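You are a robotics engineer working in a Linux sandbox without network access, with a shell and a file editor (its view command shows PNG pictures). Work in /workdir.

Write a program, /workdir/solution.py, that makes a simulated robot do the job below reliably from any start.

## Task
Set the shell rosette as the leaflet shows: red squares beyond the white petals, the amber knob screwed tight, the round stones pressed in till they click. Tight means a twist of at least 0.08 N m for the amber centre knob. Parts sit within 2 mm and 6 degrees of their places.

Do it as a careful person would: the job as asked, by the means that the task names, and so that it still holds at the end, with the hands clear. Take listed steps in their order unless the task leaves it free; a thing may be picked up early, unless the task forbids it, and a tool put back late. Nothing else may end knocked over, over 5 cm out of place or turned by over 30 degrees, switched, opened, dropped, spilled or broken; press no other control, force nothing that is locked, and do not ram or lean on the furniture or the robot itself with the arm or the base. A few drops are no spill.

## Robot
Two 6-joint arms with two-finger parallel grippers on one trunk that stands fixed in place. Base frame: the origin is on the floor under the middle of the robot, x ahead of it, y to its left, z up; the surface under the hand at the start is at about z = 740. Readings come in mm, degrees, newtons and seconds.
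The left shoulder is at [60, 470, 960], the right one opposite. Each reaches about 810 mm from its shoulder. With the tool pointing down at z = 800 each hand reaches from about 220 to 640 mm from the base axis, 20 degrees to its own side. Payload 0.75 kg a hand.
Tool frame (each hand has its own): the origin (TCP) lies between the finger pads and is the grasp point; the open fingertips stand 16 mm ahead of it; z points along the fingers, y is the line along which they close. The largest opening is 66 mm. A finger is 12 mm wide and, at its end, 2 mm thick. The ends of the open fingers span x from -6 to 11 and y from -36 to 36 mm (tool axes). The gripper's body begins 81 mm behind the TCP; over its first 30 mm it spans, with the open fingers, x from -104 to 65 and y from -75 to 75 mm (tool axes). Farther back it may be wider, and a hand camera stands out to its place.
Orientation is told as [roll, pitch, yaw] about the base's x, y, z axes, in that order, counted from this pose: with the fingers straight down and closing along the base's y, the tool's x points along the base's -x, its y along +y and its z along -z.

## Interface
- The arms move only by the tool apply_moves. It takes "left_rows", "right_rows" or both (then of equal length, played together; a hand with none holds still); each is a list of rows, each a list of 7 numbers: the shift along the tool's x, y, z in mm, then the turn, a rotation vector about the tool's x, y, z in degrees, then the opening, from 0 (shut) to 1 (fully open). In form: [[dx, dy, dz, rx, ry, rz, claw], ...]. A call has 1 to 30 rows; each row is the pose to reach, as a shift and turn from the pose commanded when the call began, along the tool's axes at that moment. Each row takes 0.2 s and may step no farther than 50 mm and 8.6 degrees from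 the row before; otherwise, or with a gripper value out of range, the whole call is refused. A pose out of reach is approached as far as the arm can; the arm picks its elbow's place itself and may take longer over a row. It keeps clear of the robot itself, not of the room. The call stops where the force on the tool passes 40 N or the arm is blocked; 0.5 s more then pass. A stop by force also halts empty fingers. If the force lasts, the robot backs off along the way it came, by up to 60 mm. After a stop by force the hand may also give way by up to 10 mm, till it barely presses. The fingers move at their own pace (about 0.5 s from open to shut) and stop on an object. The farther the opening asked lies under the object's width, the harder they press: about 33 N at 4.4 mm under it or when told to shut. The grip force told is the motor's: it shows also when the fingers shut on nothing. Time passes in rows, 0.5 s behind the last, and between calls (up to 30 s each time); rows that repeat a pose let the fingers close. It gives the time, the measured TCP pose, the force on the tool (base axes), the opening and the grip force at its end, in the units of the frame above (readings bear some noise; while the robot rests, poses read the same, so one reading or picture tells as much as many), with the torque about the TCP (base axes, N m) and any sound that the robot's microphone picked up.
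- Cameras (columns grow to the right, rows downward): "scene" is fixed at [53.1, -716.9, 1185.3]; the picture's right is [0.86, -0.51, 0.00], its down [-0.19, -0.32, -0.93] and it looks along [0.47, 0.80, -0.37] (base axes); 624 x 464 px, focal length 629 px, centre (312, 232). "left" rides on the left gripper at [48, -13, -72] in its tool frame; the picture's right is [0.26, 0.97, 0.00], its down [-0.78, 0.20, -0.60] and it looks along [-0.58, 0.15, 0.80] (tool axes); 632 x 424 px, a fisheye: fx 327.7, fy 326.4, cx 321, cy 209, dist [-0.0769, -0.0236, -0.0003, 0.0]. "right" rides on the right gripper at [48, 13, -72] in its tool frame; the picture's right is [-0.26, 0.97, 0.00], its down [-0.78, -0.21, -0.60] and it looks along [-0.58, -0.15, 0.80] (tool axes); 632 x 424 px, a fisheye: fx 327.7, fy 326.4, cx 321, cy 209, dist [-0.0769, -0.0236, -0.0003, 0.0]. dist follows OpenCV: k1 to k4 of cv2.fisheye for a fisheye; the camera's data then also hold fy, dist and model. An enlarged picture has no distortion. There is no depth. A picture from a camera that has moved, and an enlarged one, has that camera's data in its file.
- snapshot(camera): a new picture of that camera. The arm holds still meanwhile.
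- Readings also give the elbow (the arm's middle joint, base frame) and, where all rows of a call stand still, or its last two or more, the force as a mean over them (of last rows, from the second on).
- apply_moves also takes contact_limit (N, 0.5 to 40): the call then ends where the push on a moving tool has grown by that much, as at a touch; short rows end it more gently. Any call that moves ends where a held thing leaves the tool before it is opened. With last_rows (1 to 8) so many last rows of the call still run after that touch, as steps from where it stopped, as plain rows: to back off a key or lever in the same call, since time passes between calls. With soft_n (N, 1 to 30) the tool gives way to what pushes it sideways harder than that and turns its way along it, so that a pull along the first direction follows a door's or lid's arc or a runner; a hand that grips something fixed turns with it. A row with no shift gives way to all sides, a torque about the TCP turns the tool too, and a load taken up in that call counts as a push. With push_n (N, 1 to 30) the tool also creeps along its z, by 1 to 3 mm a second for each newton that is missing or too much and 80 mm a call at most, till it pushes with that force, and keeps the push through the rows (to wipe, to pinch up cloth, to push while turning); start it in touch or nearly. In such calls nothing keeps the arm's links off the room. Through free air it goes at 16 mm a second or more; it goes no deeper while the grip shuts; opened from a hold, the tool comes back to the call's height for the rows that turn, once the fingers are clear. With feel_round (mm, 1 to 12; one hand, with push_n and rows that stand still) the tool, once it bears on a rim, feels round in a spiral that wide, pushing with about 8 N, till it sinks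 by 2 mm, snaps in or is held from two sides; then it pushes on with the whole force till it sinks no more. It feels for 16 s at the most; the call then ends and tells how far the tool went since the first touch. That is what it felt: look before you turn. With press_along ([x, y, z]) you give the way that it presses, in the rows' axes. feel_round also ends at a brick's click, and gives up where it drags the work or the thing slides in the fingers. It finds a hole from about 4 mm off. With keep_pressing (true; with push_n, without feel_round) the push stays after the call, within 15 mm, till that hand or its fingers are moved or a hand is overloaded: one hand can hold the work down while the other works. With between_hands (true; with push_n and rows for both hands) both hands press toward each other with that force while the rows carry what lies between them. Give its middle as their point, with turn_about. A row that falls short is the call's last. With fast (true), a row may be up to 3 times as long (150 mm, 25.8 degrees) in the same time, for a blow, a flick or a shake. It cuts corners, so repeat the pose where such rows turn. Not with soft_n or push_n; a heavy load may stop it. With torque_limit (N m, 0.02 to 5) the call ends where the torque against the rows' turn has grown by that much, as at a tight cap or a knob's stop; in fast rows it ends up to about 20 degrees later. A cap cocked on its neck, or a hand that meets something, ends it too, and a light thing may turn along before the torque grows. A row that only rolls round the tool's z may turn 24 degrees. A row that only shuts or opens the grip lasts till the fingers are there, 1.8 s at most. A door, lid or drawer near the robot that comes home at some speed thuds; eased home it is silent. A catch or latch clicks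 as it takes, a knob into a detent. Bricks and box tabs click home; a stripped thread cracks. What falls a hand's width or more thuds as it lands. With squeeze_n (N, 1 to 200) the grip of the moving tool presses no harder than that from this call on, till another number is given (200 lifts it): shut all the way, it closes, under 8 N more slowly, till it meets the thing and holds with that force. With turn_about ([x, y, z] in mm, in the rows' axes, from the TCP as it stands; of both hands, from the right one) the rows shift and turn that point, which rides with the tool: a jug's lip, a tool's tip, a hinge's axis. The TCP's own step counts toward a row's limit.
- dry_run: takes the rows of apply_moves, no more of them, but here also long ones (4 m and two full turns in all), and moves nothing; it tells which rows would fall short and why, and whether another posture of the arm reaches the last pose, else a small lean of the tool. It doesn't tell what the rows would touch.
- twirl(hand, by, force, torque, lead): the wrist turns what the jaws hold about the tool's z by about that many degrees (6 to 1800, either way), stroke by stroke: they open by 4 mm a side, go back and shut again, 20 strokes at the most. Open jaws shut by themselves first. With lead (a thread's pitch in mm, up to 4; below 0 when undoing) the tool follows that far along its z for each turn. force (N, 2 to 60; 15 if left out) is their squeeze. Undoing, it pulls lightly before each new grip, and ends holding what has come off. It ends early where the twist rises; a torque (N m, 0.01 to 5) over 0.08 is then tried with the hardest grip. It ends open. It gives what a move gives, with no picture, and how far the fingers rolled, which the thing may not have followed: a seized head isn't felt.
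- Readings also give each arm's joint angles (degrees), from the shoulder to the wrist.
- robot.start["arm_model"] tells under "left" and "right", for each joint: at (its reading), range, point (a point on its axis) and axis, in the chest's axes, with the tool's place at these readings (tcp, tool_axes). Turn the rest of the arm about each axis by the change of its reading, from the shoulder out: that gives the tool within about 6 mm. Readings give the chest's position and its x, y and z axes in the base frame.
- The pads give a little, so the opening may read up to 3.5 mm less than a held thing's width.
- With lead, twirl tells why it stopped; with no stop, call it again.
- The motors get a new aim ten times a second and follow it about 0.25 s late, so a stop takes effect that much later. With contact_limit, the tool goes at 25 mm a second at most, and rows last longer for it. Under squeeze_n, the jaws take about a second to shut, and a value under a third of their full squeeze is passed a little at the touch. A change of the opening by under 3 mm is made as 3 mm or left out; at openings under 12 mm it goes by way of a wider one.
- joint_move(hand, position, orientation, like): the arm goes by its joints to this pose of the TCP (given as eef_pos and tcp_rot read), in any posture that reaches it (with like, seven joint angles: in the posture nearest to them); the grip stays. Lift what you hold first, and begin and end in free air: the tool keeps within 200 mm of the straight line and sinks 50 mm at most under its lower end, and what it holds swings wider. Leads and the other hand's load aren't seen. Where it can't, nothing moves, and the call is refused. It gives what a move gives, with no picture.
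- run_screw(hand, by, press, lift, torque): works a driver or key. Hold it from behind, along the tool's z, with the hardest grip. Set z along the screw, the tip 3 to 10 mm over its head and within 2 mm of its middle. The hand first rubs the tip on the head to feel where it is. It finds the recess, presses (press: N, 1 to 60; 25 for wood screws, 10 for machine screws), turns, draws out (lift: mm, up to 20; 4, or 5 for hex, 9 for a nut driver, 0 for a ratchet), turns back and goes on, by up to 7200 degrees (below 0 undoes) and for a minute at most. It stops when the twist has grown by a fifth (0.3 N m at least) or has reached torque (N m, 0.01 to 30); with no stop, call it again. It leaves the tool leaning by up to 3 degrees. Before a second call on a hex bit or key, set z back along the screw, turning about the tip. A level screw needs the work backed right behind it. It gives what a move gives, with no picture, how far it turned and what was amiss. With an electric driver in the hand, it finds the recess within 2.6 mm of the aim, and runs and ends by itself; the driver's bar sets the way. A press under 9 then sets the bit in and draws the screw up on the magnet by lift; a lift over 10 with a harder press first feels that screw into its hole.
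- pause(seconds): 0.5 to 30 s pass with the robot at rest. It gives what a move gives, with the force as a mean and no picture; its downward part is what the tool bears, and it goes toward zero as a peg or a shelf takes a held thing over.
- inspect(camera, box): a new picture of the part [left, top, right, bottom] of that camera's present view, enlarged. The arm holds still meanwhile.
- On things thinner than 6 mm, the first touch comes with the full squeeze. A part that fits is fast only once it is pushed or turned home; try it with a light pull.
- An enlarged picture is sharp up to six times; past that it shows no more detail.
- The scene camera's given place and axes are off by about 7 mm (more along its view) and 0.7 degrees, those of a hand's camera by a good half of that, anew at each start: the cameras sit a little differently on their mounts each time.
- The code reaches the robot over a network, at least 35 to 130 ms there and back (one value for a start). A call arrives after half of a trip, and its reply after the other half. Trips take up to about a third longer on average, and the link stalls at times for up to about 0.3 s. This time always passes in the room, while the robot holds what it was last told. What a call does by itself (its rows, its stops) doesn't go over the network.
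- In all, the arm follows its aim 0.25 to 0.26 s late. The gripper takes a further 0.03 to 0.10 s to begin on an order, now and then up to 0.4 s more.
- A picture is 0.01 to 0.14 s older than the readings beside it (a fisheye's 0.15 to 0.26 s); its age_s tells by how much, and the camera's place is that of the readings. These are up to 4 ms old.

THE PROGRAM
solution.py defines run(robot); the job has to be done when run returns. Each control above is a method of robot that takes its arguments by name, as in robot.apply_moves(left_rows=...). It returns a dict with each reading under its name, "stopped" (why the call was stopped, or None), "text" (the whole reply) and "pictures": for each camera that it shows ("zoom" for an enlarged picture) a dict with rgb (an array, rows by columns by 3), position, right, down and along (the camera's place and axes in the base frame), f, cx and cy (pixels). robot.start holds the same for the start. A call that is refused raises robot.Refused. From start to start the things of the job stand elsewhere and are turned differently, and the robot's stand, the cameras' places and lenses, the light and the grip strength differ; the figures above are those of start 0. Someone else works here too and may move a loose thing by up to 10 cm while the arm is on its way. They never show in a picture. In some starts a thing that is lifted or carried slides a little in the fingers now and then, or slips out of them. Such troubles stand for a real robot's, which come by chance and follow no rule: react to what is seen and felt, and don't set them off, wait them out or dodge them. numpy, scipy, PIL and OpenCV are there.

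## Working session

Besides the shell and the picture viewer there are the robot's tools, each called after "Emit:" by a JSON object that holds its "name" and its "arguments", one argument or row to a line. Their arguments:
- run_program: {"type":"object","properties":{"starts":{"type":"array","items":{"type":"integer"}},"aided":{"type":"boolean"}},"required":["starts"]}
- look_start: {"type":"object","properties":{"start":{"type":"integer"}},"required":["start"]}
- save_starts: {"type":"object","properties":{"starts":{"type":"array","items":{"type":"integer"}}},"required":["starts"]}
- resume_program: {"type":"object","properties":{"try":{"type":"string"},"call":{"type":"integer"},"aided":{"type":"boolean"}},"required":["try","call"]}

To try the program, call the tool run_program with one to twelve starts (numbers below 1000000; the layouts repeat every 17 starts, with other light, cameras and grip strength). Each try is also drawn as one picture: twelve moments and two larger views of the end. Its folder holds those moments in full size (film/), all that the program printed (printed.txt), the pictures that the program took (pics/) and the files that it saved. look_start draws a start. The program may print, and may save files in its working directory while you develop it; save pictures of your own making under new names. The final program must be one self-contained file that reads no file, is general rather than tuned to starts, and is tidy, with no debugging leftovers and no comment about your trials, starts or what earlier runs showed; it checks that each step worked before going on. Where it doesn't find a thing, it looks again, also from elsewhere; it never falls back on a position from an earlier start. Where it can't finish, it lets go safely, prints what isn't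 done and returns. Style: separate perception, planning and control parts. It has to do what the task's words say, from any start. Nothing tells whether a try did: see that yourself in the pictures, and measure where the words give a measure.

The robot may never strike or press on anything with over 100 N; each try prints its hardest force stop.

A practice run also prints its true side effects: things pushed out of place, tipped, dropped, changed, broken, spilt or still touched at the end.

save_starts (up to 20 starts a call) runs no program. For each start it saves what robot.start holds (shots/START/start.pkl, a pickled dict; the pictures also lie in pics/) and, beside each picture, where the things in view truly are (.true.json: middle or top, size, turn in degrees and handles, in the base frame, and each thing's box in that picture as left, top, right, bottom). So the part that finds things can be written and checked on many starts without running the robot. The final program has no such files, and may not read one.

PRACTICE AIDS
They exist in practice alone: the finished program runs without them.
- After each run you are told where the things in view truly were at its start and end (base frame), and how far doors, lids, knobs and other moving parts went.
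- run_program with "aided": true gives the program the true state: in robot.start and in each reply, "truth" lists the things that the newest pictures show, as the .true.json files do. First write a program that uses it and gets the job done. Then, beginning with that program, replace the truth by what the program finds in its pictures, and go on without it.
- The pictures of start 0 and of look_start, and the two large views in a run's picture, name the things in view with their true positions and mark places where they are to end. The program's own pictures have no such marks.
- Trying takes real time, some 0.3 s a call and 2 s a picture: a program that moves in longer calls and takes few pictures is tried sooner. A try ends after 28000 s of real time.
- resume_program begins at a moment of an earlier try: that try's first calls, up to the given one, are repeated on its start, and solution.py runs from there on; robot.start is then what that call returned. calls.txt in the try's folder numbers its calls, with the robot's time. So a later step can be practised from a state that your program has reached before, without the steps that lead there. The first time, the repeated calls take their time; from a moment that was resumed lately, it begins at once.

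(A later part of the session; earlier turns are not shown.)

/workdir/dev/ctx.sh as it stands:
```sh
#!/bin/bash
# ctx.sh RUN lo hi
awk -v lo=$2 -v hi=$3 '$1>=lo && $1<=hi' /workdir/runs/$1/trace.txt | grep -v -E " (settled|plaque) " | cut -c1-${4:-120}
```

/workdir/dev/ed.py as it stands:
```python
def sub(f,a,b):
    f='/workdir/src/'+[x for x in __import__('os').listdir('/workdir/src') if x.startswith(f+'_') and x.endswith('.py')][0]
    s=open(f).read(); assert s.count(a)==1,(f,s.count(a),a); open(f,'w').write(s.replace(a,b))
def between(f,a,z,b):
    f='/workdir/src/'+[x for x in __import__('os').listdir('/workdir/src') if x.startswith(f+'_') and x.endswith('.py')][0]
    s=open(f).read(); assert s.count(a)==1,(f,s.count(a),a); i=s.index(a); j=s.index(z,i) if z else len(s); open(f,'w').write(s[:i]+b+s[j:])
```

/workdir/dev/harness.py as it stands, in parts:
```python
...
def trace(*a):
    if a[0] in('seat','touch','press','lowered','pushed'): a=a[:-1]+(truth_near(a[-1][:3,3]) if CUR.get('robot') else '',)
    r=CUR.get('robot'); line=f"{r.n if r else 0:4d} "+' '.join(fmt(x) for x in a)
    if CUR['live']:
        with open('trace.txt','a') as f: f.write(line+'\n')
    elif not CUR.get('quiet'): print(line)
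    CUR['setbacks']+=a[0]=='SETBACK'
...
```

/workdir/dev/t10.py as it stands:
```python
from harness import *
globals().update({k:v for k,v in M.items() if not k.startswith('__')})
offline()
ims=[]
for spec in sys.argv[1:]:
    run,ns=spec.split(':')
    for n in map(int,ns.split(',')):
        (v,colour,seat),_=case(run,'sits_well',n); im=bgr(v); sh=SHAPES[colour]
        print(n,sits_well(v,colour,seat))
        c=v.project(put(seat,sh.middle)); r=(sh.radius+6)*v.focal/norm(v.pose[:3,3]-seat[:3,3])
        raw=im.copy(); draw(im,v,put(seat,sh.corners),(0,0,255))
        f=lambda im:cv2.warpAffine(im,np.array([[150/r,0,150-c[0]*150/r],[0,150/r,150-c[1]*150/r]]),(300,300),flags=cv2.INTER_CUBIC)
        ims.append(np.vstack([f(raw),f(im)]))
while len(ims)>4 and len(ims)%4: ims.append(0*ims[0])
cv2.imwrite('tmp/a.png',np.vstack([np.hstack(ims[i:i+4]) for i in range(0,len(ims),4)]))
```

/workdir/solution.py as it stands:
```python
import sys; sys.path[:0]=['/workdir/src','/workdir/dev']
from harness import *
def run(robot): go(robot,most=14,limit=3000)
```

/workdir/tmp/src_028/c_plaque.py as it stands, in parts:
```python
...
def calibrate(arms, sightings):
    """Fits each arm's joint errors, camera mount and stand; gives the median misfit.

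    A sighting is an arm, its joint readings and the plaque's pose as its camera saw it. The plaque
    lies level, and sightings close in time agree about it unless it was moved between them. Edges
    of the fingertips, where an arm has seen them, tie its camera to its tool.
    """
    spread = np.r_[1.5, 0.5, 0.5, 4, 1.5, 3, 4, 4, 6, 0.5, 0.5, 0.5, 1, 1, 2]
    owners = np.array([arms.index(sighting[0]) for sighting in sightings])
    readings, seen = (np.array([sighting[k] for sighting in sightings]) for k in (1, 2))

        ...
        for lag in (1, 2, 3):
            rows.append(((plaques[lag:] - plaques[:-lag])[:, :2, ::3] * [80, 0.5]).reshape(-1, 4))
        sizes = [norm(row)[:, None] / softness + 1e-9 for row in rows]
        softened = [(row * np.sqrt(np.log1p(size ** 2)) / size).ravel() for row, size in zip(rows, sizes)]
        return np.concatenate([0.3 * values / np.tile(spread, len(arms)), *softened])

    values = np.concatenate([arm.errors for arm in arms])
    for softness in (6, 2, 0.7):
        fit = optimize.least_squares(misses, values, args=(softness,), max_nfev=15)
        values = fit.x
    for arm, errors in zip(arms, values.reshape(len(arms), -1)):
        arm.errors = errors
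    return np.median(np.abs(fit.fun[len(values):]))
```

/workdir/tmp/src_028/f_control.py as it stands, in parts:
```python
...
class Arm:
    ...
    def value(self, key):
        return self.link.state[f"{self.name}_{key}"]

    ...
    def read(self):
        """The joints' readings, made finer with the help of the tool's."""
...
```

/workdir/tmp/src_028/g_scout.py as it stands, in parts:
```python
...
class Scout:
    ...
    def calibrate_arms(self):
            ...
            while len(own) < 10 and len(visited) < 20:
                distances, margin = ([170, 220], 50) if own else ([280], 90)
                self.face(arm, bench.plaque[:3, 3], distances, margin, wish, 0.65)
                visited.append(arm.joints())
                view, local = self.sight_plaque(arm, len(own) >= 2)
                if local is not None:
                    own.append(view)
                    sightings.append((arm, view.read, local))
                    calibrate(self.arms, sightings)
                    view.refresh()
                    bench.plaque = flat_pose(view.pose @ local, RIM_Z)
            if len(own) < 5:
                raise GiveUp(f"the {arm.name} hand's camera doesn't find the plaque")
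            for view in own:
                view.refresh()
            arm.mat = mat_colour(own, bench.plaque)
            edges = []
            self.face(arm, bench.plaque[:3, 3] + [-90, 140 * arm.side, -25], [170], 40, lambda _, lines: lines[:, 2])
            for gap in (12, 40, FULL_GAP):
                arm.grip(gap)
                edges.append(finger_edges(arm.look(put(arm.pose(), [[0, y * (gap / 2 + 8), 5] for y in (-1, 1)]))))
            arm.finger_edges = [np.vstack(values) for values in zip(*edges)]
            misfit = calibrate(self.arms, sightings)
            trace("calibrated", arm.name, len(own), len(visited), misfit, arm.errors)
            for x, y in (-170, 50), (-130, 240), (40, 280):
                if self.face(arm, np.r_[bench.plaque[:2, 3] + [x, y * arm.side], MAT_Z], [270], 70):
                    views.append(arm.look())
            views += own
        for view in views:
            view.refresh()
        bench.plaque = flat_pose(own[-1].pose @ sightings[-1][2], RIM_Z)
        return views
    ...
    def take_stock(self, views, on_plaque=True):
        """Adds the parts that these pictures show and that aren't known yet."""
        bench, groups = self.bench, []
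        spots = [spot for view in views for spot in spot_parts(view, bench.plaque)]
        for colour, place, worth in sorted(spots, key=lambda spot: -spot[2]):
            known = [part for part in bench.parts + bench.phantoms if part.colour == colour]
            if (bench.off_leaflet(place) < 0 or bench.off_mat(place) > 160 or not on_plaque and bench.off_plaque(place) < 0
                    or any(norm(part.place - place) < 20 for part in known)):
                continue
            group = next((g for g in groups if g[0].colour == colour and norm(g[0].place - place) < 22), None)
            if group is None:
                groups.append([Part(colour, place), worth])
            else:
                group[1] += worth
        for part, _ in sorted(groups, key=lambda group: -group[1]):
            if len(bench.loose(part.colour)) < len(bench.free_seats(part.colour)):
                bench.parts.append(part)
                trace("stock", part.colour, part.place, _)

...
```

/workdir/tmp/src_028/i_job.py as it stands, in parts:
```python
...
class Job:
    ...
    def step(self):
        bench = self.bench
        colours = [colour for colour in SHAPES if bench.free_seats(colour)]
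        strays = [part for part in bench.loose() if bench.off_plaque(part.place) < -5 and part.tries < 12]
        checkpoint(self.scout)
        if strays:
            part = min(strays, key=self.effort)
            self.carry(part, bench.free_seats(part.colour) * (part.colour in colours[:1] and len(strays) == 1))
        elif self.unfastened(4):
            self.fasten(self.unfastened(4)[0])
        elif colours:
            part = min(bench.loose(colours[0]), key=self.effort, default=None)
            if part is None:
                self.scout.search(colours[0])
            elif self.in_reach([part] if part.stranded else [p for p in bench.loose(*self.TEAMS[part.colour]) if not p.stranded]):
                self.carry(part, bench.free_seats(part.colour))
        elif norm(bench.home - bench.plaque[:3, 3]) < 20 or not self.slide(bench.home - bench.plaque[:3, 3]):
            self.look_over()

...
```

```bash
cd /workdir; cat > dev/build.py <<'EOF'
"""concatenate src into one file, without the tracing"""
import ast,glob,re,sys
def is_trace(n): return isinstance(n,ast.Expr) and isinstance(n.value,ast.Call) and getattr(n.value.func,'id','') in('trace','checkpoint')
out=[]
for f in sorted(glob.glob('/workdir/src/[a-i]_*.py')):
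    s=open(f).read(); drop=set()
    for n in ast.walk(ast.parse(s)):
        if is_trace(n) or isinstance(n,ast.If) and len(n.body)==1 and is_trace(n.body[0]) and not n.orelse \
           or isinstance(n,ast.ImportFrom) and n.names[0].name=='*':
            drop|=set(range(n.lineno,n.end_lineno+1))
    out.append('\n'.join(l for i,l in enumerate(s.split('\n'),1) if i not in drop).strip('\n'))
text='\n\n\n'.join(out)+'\n'
text=re.sub(r'(# ={20,}\n#[^\n]*\n# ={20,}\n)\n+(?=[A-Z_, ]+ =)',r'\1\n',text)
ast.parse(text); assert 'trace(' not in text and 'checkpoint' not in text
open(sys.argv[1] if len(sys.argv)>1 else '/workdir/solution.py','w').write(text); print(text.count('\n'),'lines')
EOF
cd dev; cat > /tmp/e.py <<'EOF'
from ed import *
sub('g','''            misfit = calibrate(self.arms, sightings)
            trace("calibrated", arm.name, len(own), len(visited), misfit, arm.errors)''','''            calibrate(self.arms, sightings)
            trace("calibrated", arm.name, len(own), len(visited), arm.errors)''')
sub('c','''    """Fits each arm's joint errors, camera mount and stand; gives the median misfit.
''','''    """Fits each arm's joint errors, camera mount and stand.
''')
sub('c','''        fit = optimize.least_squares(misses, values, args=(softness,), max_nfev=15)
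        values = fit.x
''','''        values = optimize.least_squares(misses, values, args=(softness,), max_nfev=15).x
''')
sub('c','''    return np.median(np.abs(fit.fun[len(values):]))
''','')
sub('g','''                trace("stock", part.colour, part.place, _)''','''                trace("stock", part.colour, part.place)''')
EOF
PYTHONPATH=. python3 /tmp/e.py; cd ..; python3 dev/build.py tmp/built.py; python3 -m pyflakes tmp/built.py 2>&1 | head; awk 'length>120' tmp/built.py | wc -l; ls runs | tail -15
```

```text
2170 lines
python3.13: No module named pyflakes
15
026_start4
026_start6
026_start8
026_start9
027_start0
028_start1
028_start10
028_start11
028_start13
028_start15
028_start16
028_start2
028_start3
028_start5
028_start7
```

```bash
cd /workdir; for d in runs/028*; do echo $d; grep SETBACK $d/trace.txt | cut -c1-80; done; cat dev/s4.py
```

```text
runs/028_start1
 450 SETBACK the pink petal doesn't go in
 629 SETBACK the teal round stone doesn't go home
 657 SETBACK the teal round stone doesn't go home
 683 SETBACK the teal round stone doesn't go home
runs/028_start10
 272 SETBACK the white petal slipped from the fingers
 805 SETBACK the blue square can't be set as it is held
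 829 SETBACK the blue square can't be set as it is held
 852 SETBACK the blue square sits badly in the fingers
 874 SETBACK the blue square can't be set as it is held
 901 SETBACK the blue square can't be set as it is held
 923 SETBACK the blue square can't be set as it is held
 945 SETBACK the blue square can't be set as it is held
 969 SETBACK the blue square can't be set as it is held
runs/028_start11
 278 SETBACK the white petal doesn't lie as it was seen
 780 SETBACK the fingers didn't close as they should
runs/028_start13
 540 SETBACK the teal round stone doesn't sit in its setting
 762 SETBACK the red square doesn't go home
runs/028_start15
runs/028_start16
  91 SETBACK the teal round stone doesn't lie as it was seen
 129 SETBACK the teal round stone isn't where it was seen
 208 SETBACK the arm was stopped on its way
 422 SETBACK the arm was stopped on its way
runs/028_start2
 471 SETBACK the arm was stopped on its way
 662 SETBACK the teal round stone doesn't go home
 689 SETBACK the teal round stone doesn't go home
runs/028_start3
 140 SETBACK the amber knob slipped from the fingers
 384 SETBACK the pink petal doesn't sit in its setting
 644 SETBACK the teal round stone doesn't go home
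 666 SETBACK the teal round stone doesn't go home
runs/028_start5
 403 SETBACK the pink petal isn't where it was seen
runs/028_start7
 303 SETBACK the white petal doesn't sit in its setting
 309 SETBACK the white petal doesn't lie as it was seen
 334 SETBACK the white petal doesn't sit in its setting
 340 SETBACK the white petal doesn't lie as it was seen
 866 SETBACK the blue square sits badly in the fingers
import glob,sys,re,numpy as np
rows=[]
for d in sorted(sum([glob.glob(f'/workdir/runs/{r}*') for r in sys.argv[1:]],[])):
    cur=None
    for l in open(d+'/trace.txt'):
        w=l.replace('[',' ').replace(']',' ').split()
        if w[1]=='====' or w[1]=='SETBACK': cur=None
        if w[1:3]==['====','press']: cur=dict(run=d[-12:],n=w[0],arm=w[3],tilt=float(w[4]),p=[],teal=False,snap=False); rows.append(cur)
        elif cur and w[1]=='seat': cur['teal']=w[2]=='teal'
        elif cur and w[1]=='touch': cur['p'].append('|'+','.join(w[2:5]))
        elif cur and w[1]=='press': cur['p'].append(','.join(w[3:6]))
        elif cur and w[1]=='!!' and w[2]=='snap': cur['snap']=True
rows=[r for r in rows if r['teal'] and r['p']]
for t in sorted({r['tilt'] for r in rows}):
    print(t,[(sum(p[0]!='|' for p in r['p']) if r['snap'] else 'X') for r in rows if r['tilt']==t])
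for r in rows:
    if len(r['p'])>3: print(r['run'],r['n'],r['arm'],r['tilt'],r['snap'],' '.join(r['p']))
```

```bash
cd /workdir; python3 dev/s4.py 028 026 | cut -c1-260; dev/ctx.sh 028_start7 275 345
```

```text
0.0 [1, 3, 1, 1, 1, 1, 1, 2, 1, 1, 1, 2, 1, 'X', 'X', 'X', 1, 1, 1, 1, 1, 1, 1, 1, 1, 1, 1, 1, 1, 1, 1, 1, 1, 1, 1, 1, 1, 1, 1, 1, 2, 1, 1, 1]
2.5 [1, 1, 1, 3, 1, 1, 1, 1, 1, 1, 1, 1, 1]
5.0 [1, 1, 1, 1, 1, 1, 6, 1, 2, 1, 'X', 'X', 2, 1, 2, 1]
7.5 [7, 1, 5, 1, 'X', 'X', 'X', 1, 1]
10.0 [1, 1, 1, 1, 1, 'X', 'X', 1, 1, 1]
12.5 ['X', 1, 1, 1, 1]
15.0 [1, 1, 7, 1, 1, 1]
17.5 [1, 1, 1, 1]
s/026_start0 832 left 0.0 True |0.1,-0.8,2.7 -0.2,-0.9,2.3 0.3,-1.7,1.2 0.3,-1.2,0.3
s/026_start0 931 right 7.5 True |0.5,0.4,0.8 0.3,-0.6,0.0 0.2,-0.6,-0.2 0.1,-0.8,0.0 |-0.3,0.4,0.8 -0.4,-1.0,-0.3 -0.5,-1.3,-0.2 -0.6,-1.2,-0.2 |-0.8,-0.1,1.1 -1.0,-0.8,-0.5
/026_start14 672 left 12.5 False |2.4,0.2,1.5 0.7,2.1,1.2 -1.5,4.0,0.4 -4.8,7.7,-0.3 |0.6,-0.4,1.5 -0.4,0.9,1.0 -3.4,3.6,0.7 -4.9,5.2,0.4 |1.3,-1.1,2.1 -0.6,0.9,1.2 -3.2,3.2,0.9 -5.4,5.9,-0.3
s/026_start6 474 left 0.0 False |1.9,-0.1,4.3 2.9,0.3,3.5 5.6,2.2,2.0 |0.7,-0.4,4.7 0.7,-0.3,4.5 0.8,-0.3,4.4 0.7,-0.2,4.4 |1.1,-0.8,4.1 1.1,-0.7,4.0 1.2,-0.6,3.9 1.2,-0.6,3.9
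s/026_start6 505 left 0.0 False |1.3,-0.8,4.3 1.4,-0.7,4.2 1.4,-0.6,4.2 1.5,-0.5,4.0 |0.9,-2.1,3.2 1.3,-1.8,2.8 2.0,-1.7,2.3 3.0,-1.4,2.1
s/026_start6 526 left 0.0 False |1.1,-0.5,3.9 1.1,-0.4,3.6 1.3,-0.4,3.6 1.4,-0.2,3.6 |2.0,-0.7,3.3 2.8,-0.7,2.6 4.4,0.2,2.1 7.7,2.6,0.8
s/026_start8 863 left 7.5 True |-0.5,0.5,0.9 -1.0,0.5,0.1 -3.4,3.4,-0.5 -4.0,3.2,-0.2 |-1.1,-1.3,0.0 -1.1,-1.4,-0.3 -0.9,-1.5,-0.9
s/028_start1 604 right 7.5 False |0.5,-0.1,-0.1 0.5,-0.5,-0.2 0.7,-0.5,-0.1 0.6,-0.7,-0.1 |-0.2,0.7,-0.0 -0.2,0.4,-0.1 0.1,0.4,-0.2 0.0,0.2,-0.2 |0.2,0.5,0.0 0.2,0.2,-0.0 0.3,-0.0,-0.2 0.3,-0.1,-0.2
s/028_start1 634 right 7.5 False |0.0,0.3,-0.1 0.2,0.1,-0.2 0.1,-0.3,-0.1 0.0,-0.6,-0.1 |-0.8,-0.3,0.3 -0.8,-0.7,0.1 -0.7,-1.2,-0.1 -0.7,-1.4,-0.1
s/028_start1 662 right 7.5 False |0.1,0.0,0.1 0.1,-0.4,-0.0 0.1,-0.5,-0.0 0.1,-0.9,-0.0 |0.4,0.6,-0.0 0.4,0.3,-0.2 0.4,0.1,-0.2 0.0,0.1,0.0
s/028_start1 863 left 15.0 True |-0.2,0.1,1.4 -1.1,1.2,0.8 -2.5,2.5,0.8 -3.8,3.6,0.4 |1.4,-0.3,1.1 1.4,0.1,1.1 1.2,0.3,1.1 1.0,0.9,0.9 |0.1,-0.2,-0.0 0.3,0.1,-0.0
/028_start11 570 left 2.5 True |0.7,-1.4,2.0 0.8,-0.2,1.3 0.8,-0.3,1.1 0.3,-0.3,-0.5
/028_start15 578 right 5.0 True |0.4,0.3,2.3 0.1,0.5,1.8 0.1,0.6,1.7 0.0,0.7,1.5 |0.6,-0.0,1.5 0.2,-0.5,0.8 0.1,-0.7,0.6 0.2,-0.9,-0.2
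s/028_start2 637 right 5.0 False |0.7,0.6,2.7 0.0,0.2,2.2 -0.1,0.4,2.1 -0.3,0.5,2.0 |1.4,0.8,1.8 1.5,0.9,1.7 1.5,0.7,1.6 1.5,0.6,1.6 |1.2,1.3,2.0 0.0,0.3,1.7 -0.3,0.2,1.5 -0.8,-0.2,1.6
s/028_start2 667 right 5.0 False |0.8,0.8,1.5 0.7,0.7,1.5 0.7,0.6,1.4 0.4,0.4,1.7 |0.5,0.5,1.5 0.6,0.5,1.4 0.6,0.4,1.3 0.7,0.2,1.4
s/028_start3 620 left 10.0 False |0.5,-1.1,1.7 -1.5,0.0,1.1 -2.3,0.6,0.6 -6.4,3.0,-0.5 |0.9,-0.9,2.0 0.2,-0.7,1.7 -1.7,0.5,0.8 -4.8,2.3,-0.0 |0.1,0.8,1.9 -1.5,1.8,0.9 -1.5,1.7,0.8 -3.6,3.7,0.9
s/028_start3 647 left 10.0 False |1.6,-0.8,1.7 0.5,0.1,1.4 0.1,0.3,0.9 -1.0,0.5,1.5 |1.6,-1.7,2.2 1.5,-1.6,1.9 1.4,-1.5,1.7 1.2,-1.4,1.3
 275 tighten 2.21 300.00 26.40
 276 tighten 4.90 380.00 26.40
 279 ==== white [485.0 296.0 757.7] 0 3
 281 measure white 1 0.94 0.01 [484.4 296.6 764.6] [0.0 -0.0 -1.0] 0.03
 283 measure white 2 0.84 0.13 [483.4 295.3 750.9] [0.0 0.0 1.0] 0.01
 283 plan left True tilt 0.01 0.00
 285 pick refit [0.6 0.6 0.4 0.0 0.0 -0.2] 0.92
 288 shut 20.70 22.40 [0.1 -0.3 -0.0]
 291 in hand [0.1 -0.0 -0.2 0.0 0.7 -0.1] 0.87
 298 lowered [-0.8 1.0 1.5] 6.20 TRUE z 778 tilt 1
 301 ==== press left 0.00
 303 seat white [0.1 -0.4 1.1 0.4 -0.3 -0.1] 0.25 TRUE z 777 tilt 0
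 303 SETBACK the white petal doesn't sit in its setting
 305 ==== white [464.1 147.6 776.7] 1 3
 307 measure white 1 0.89 0.22 [464.0 147.9 770.2] [-0.0 0.0 1.0] 0.02
 307 plan left True tilt 0.02 0.00
 309 pick refit [0.2 -1.0 0.4 0.0 -0.0 -1.0] 0.31
 309 SETBACK the white petal doesn't lie as it was seen
 311 ==== white [464.0 147.9 776.9] 2 3
 313 measure white 1 0.72 0.07 [464.1 147.2 770.2] [0.0 -0.0 1.0] 0.00
 315 measure white 2 0.85 0.22 [464.1 148.1 770.6] [0.0 -0.0 1.0] 0.01
 315 plan left True tilt 0.01 0.00
 317 pick refit [-0.1 -0.7 0.4 0.0 -0.0 -1.4] 0.35
 322 shut 20.70 22.40 [0.4 0.2 -0.7]
 325 in hand [1.0 -0.1 -0.6 0.0 0.6 -0.1] 0.92
 328 lowered [0.1 -0.9 4.0] 8.20 TRUE z 780 tilt 3
 329 pushed [-0.5 1.0 1.7] 9.80 TRUE z 778 tilt 4
 332 ==== press left 0.00
 334 seat white [0.5 -0.4 1.2 0.7 0.0 -0.8] 0.27 TRUE z 777 tilt 0
 334 SETBACK the white petal doesn't sit in its setting
 336 ==== white [463.2 148.9 776.7] 3 3
 338 measure white 1 0.87 0.25 [463.1 149.2 770.1] [-0.0 -0.0 1.0] 0.01
 338 plan left True tilt 0.01 0.00
 340 pick refit [0.8 -0.8 0.3 0.0 0.0 -2.9] 0.35
 340 SETBACK the white petal doesn't lie as it was seen
 342 ==== white [463.1 149.2 776.9] 4 3
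 344 measure white 1 0.86 0.17 [463.1 148.2 770.1] [-0.0 -0.0 1.0] 0.02
 344 plan left True tilt 0.02 0.00
```

```bash
cd /workdir; PYTHONPATH=dev python3 dev/t10.py 028_start7:303,334 028_start3:384 028_start13:540
```

```text
Traceback (most recent call last):
  File "/workdir/dev/t10.py", line 1, in <module>
    from harness import *
  File "/workdir/dev/harness.py", line 3, in <module>
    from rec import *
  File "/workdir/dev/rec.py", line 2, in <module>
    import pickle, numpy as np, time, os, cv2
ModuleNotFoundError: No module named 'cv2'
```

View /workdir/tmp/a.png

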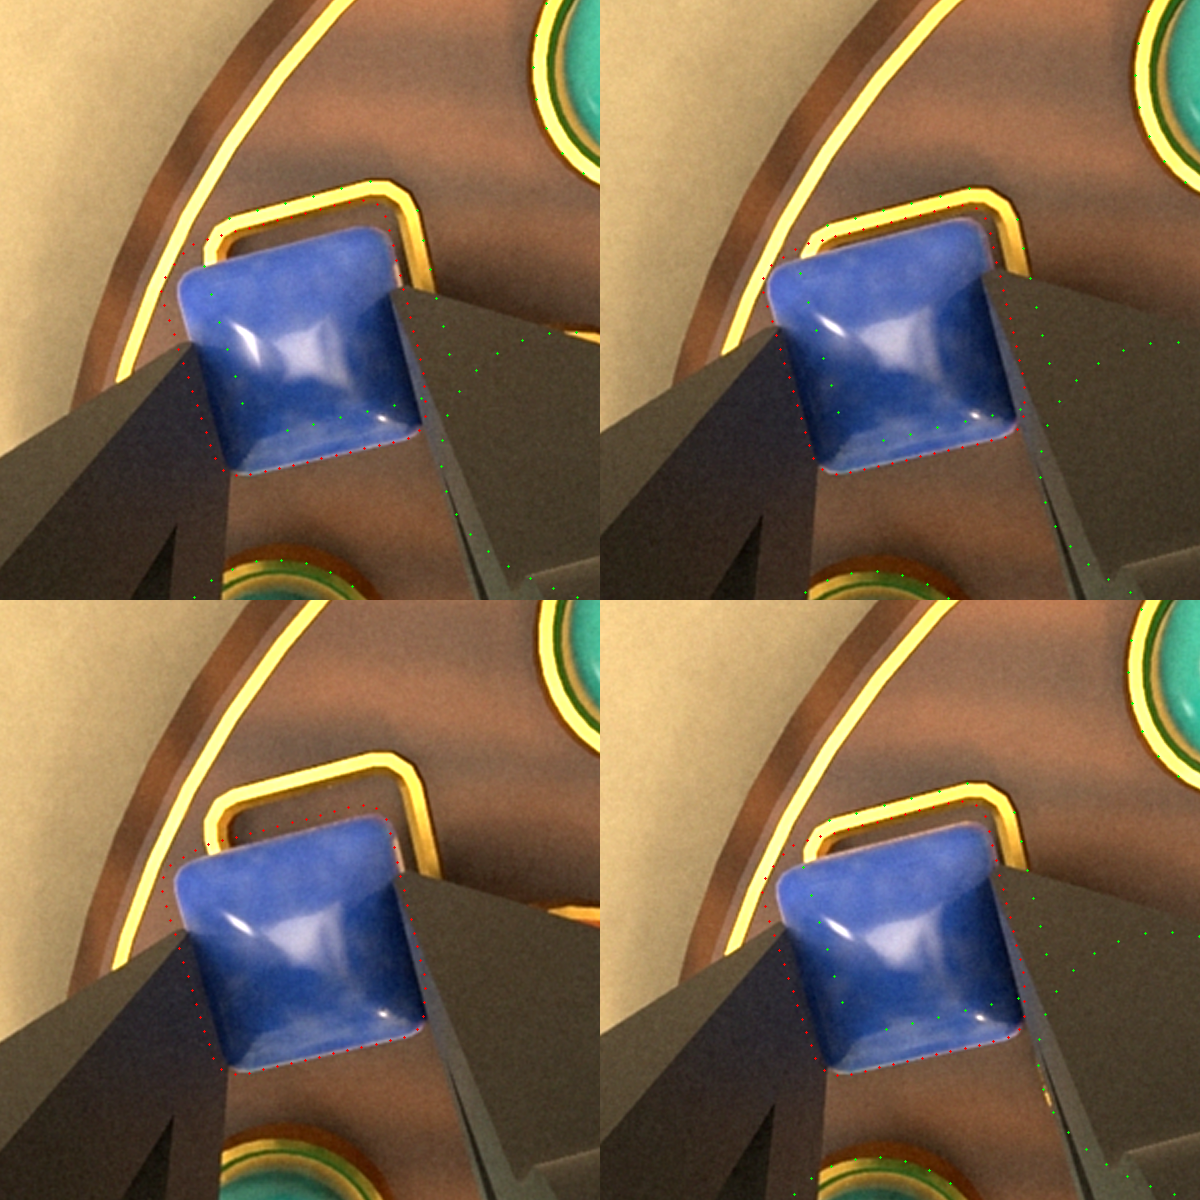

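```bash
cd /workdir; python3 dev/t10.py 028_start7:303,334 028_start3:384 028_start13:540
```

```text
   0 seat white [0.1 -0.4 1.1 0.4 -0.3 -0.1] 0.25 
303 False
   0 seat white [0.5 -0.4 1.2 0.7 0.0 -0.8] 0.27 
334 False
   0 seat pink [1.8 -0.5 1.9 -0.9 -0.8 0.4] 0.66 
384 False
   0 seat teal [-1.8 1.0 -1.6 -1.3 -0.9 -0.1] 0.76 
540 False
```

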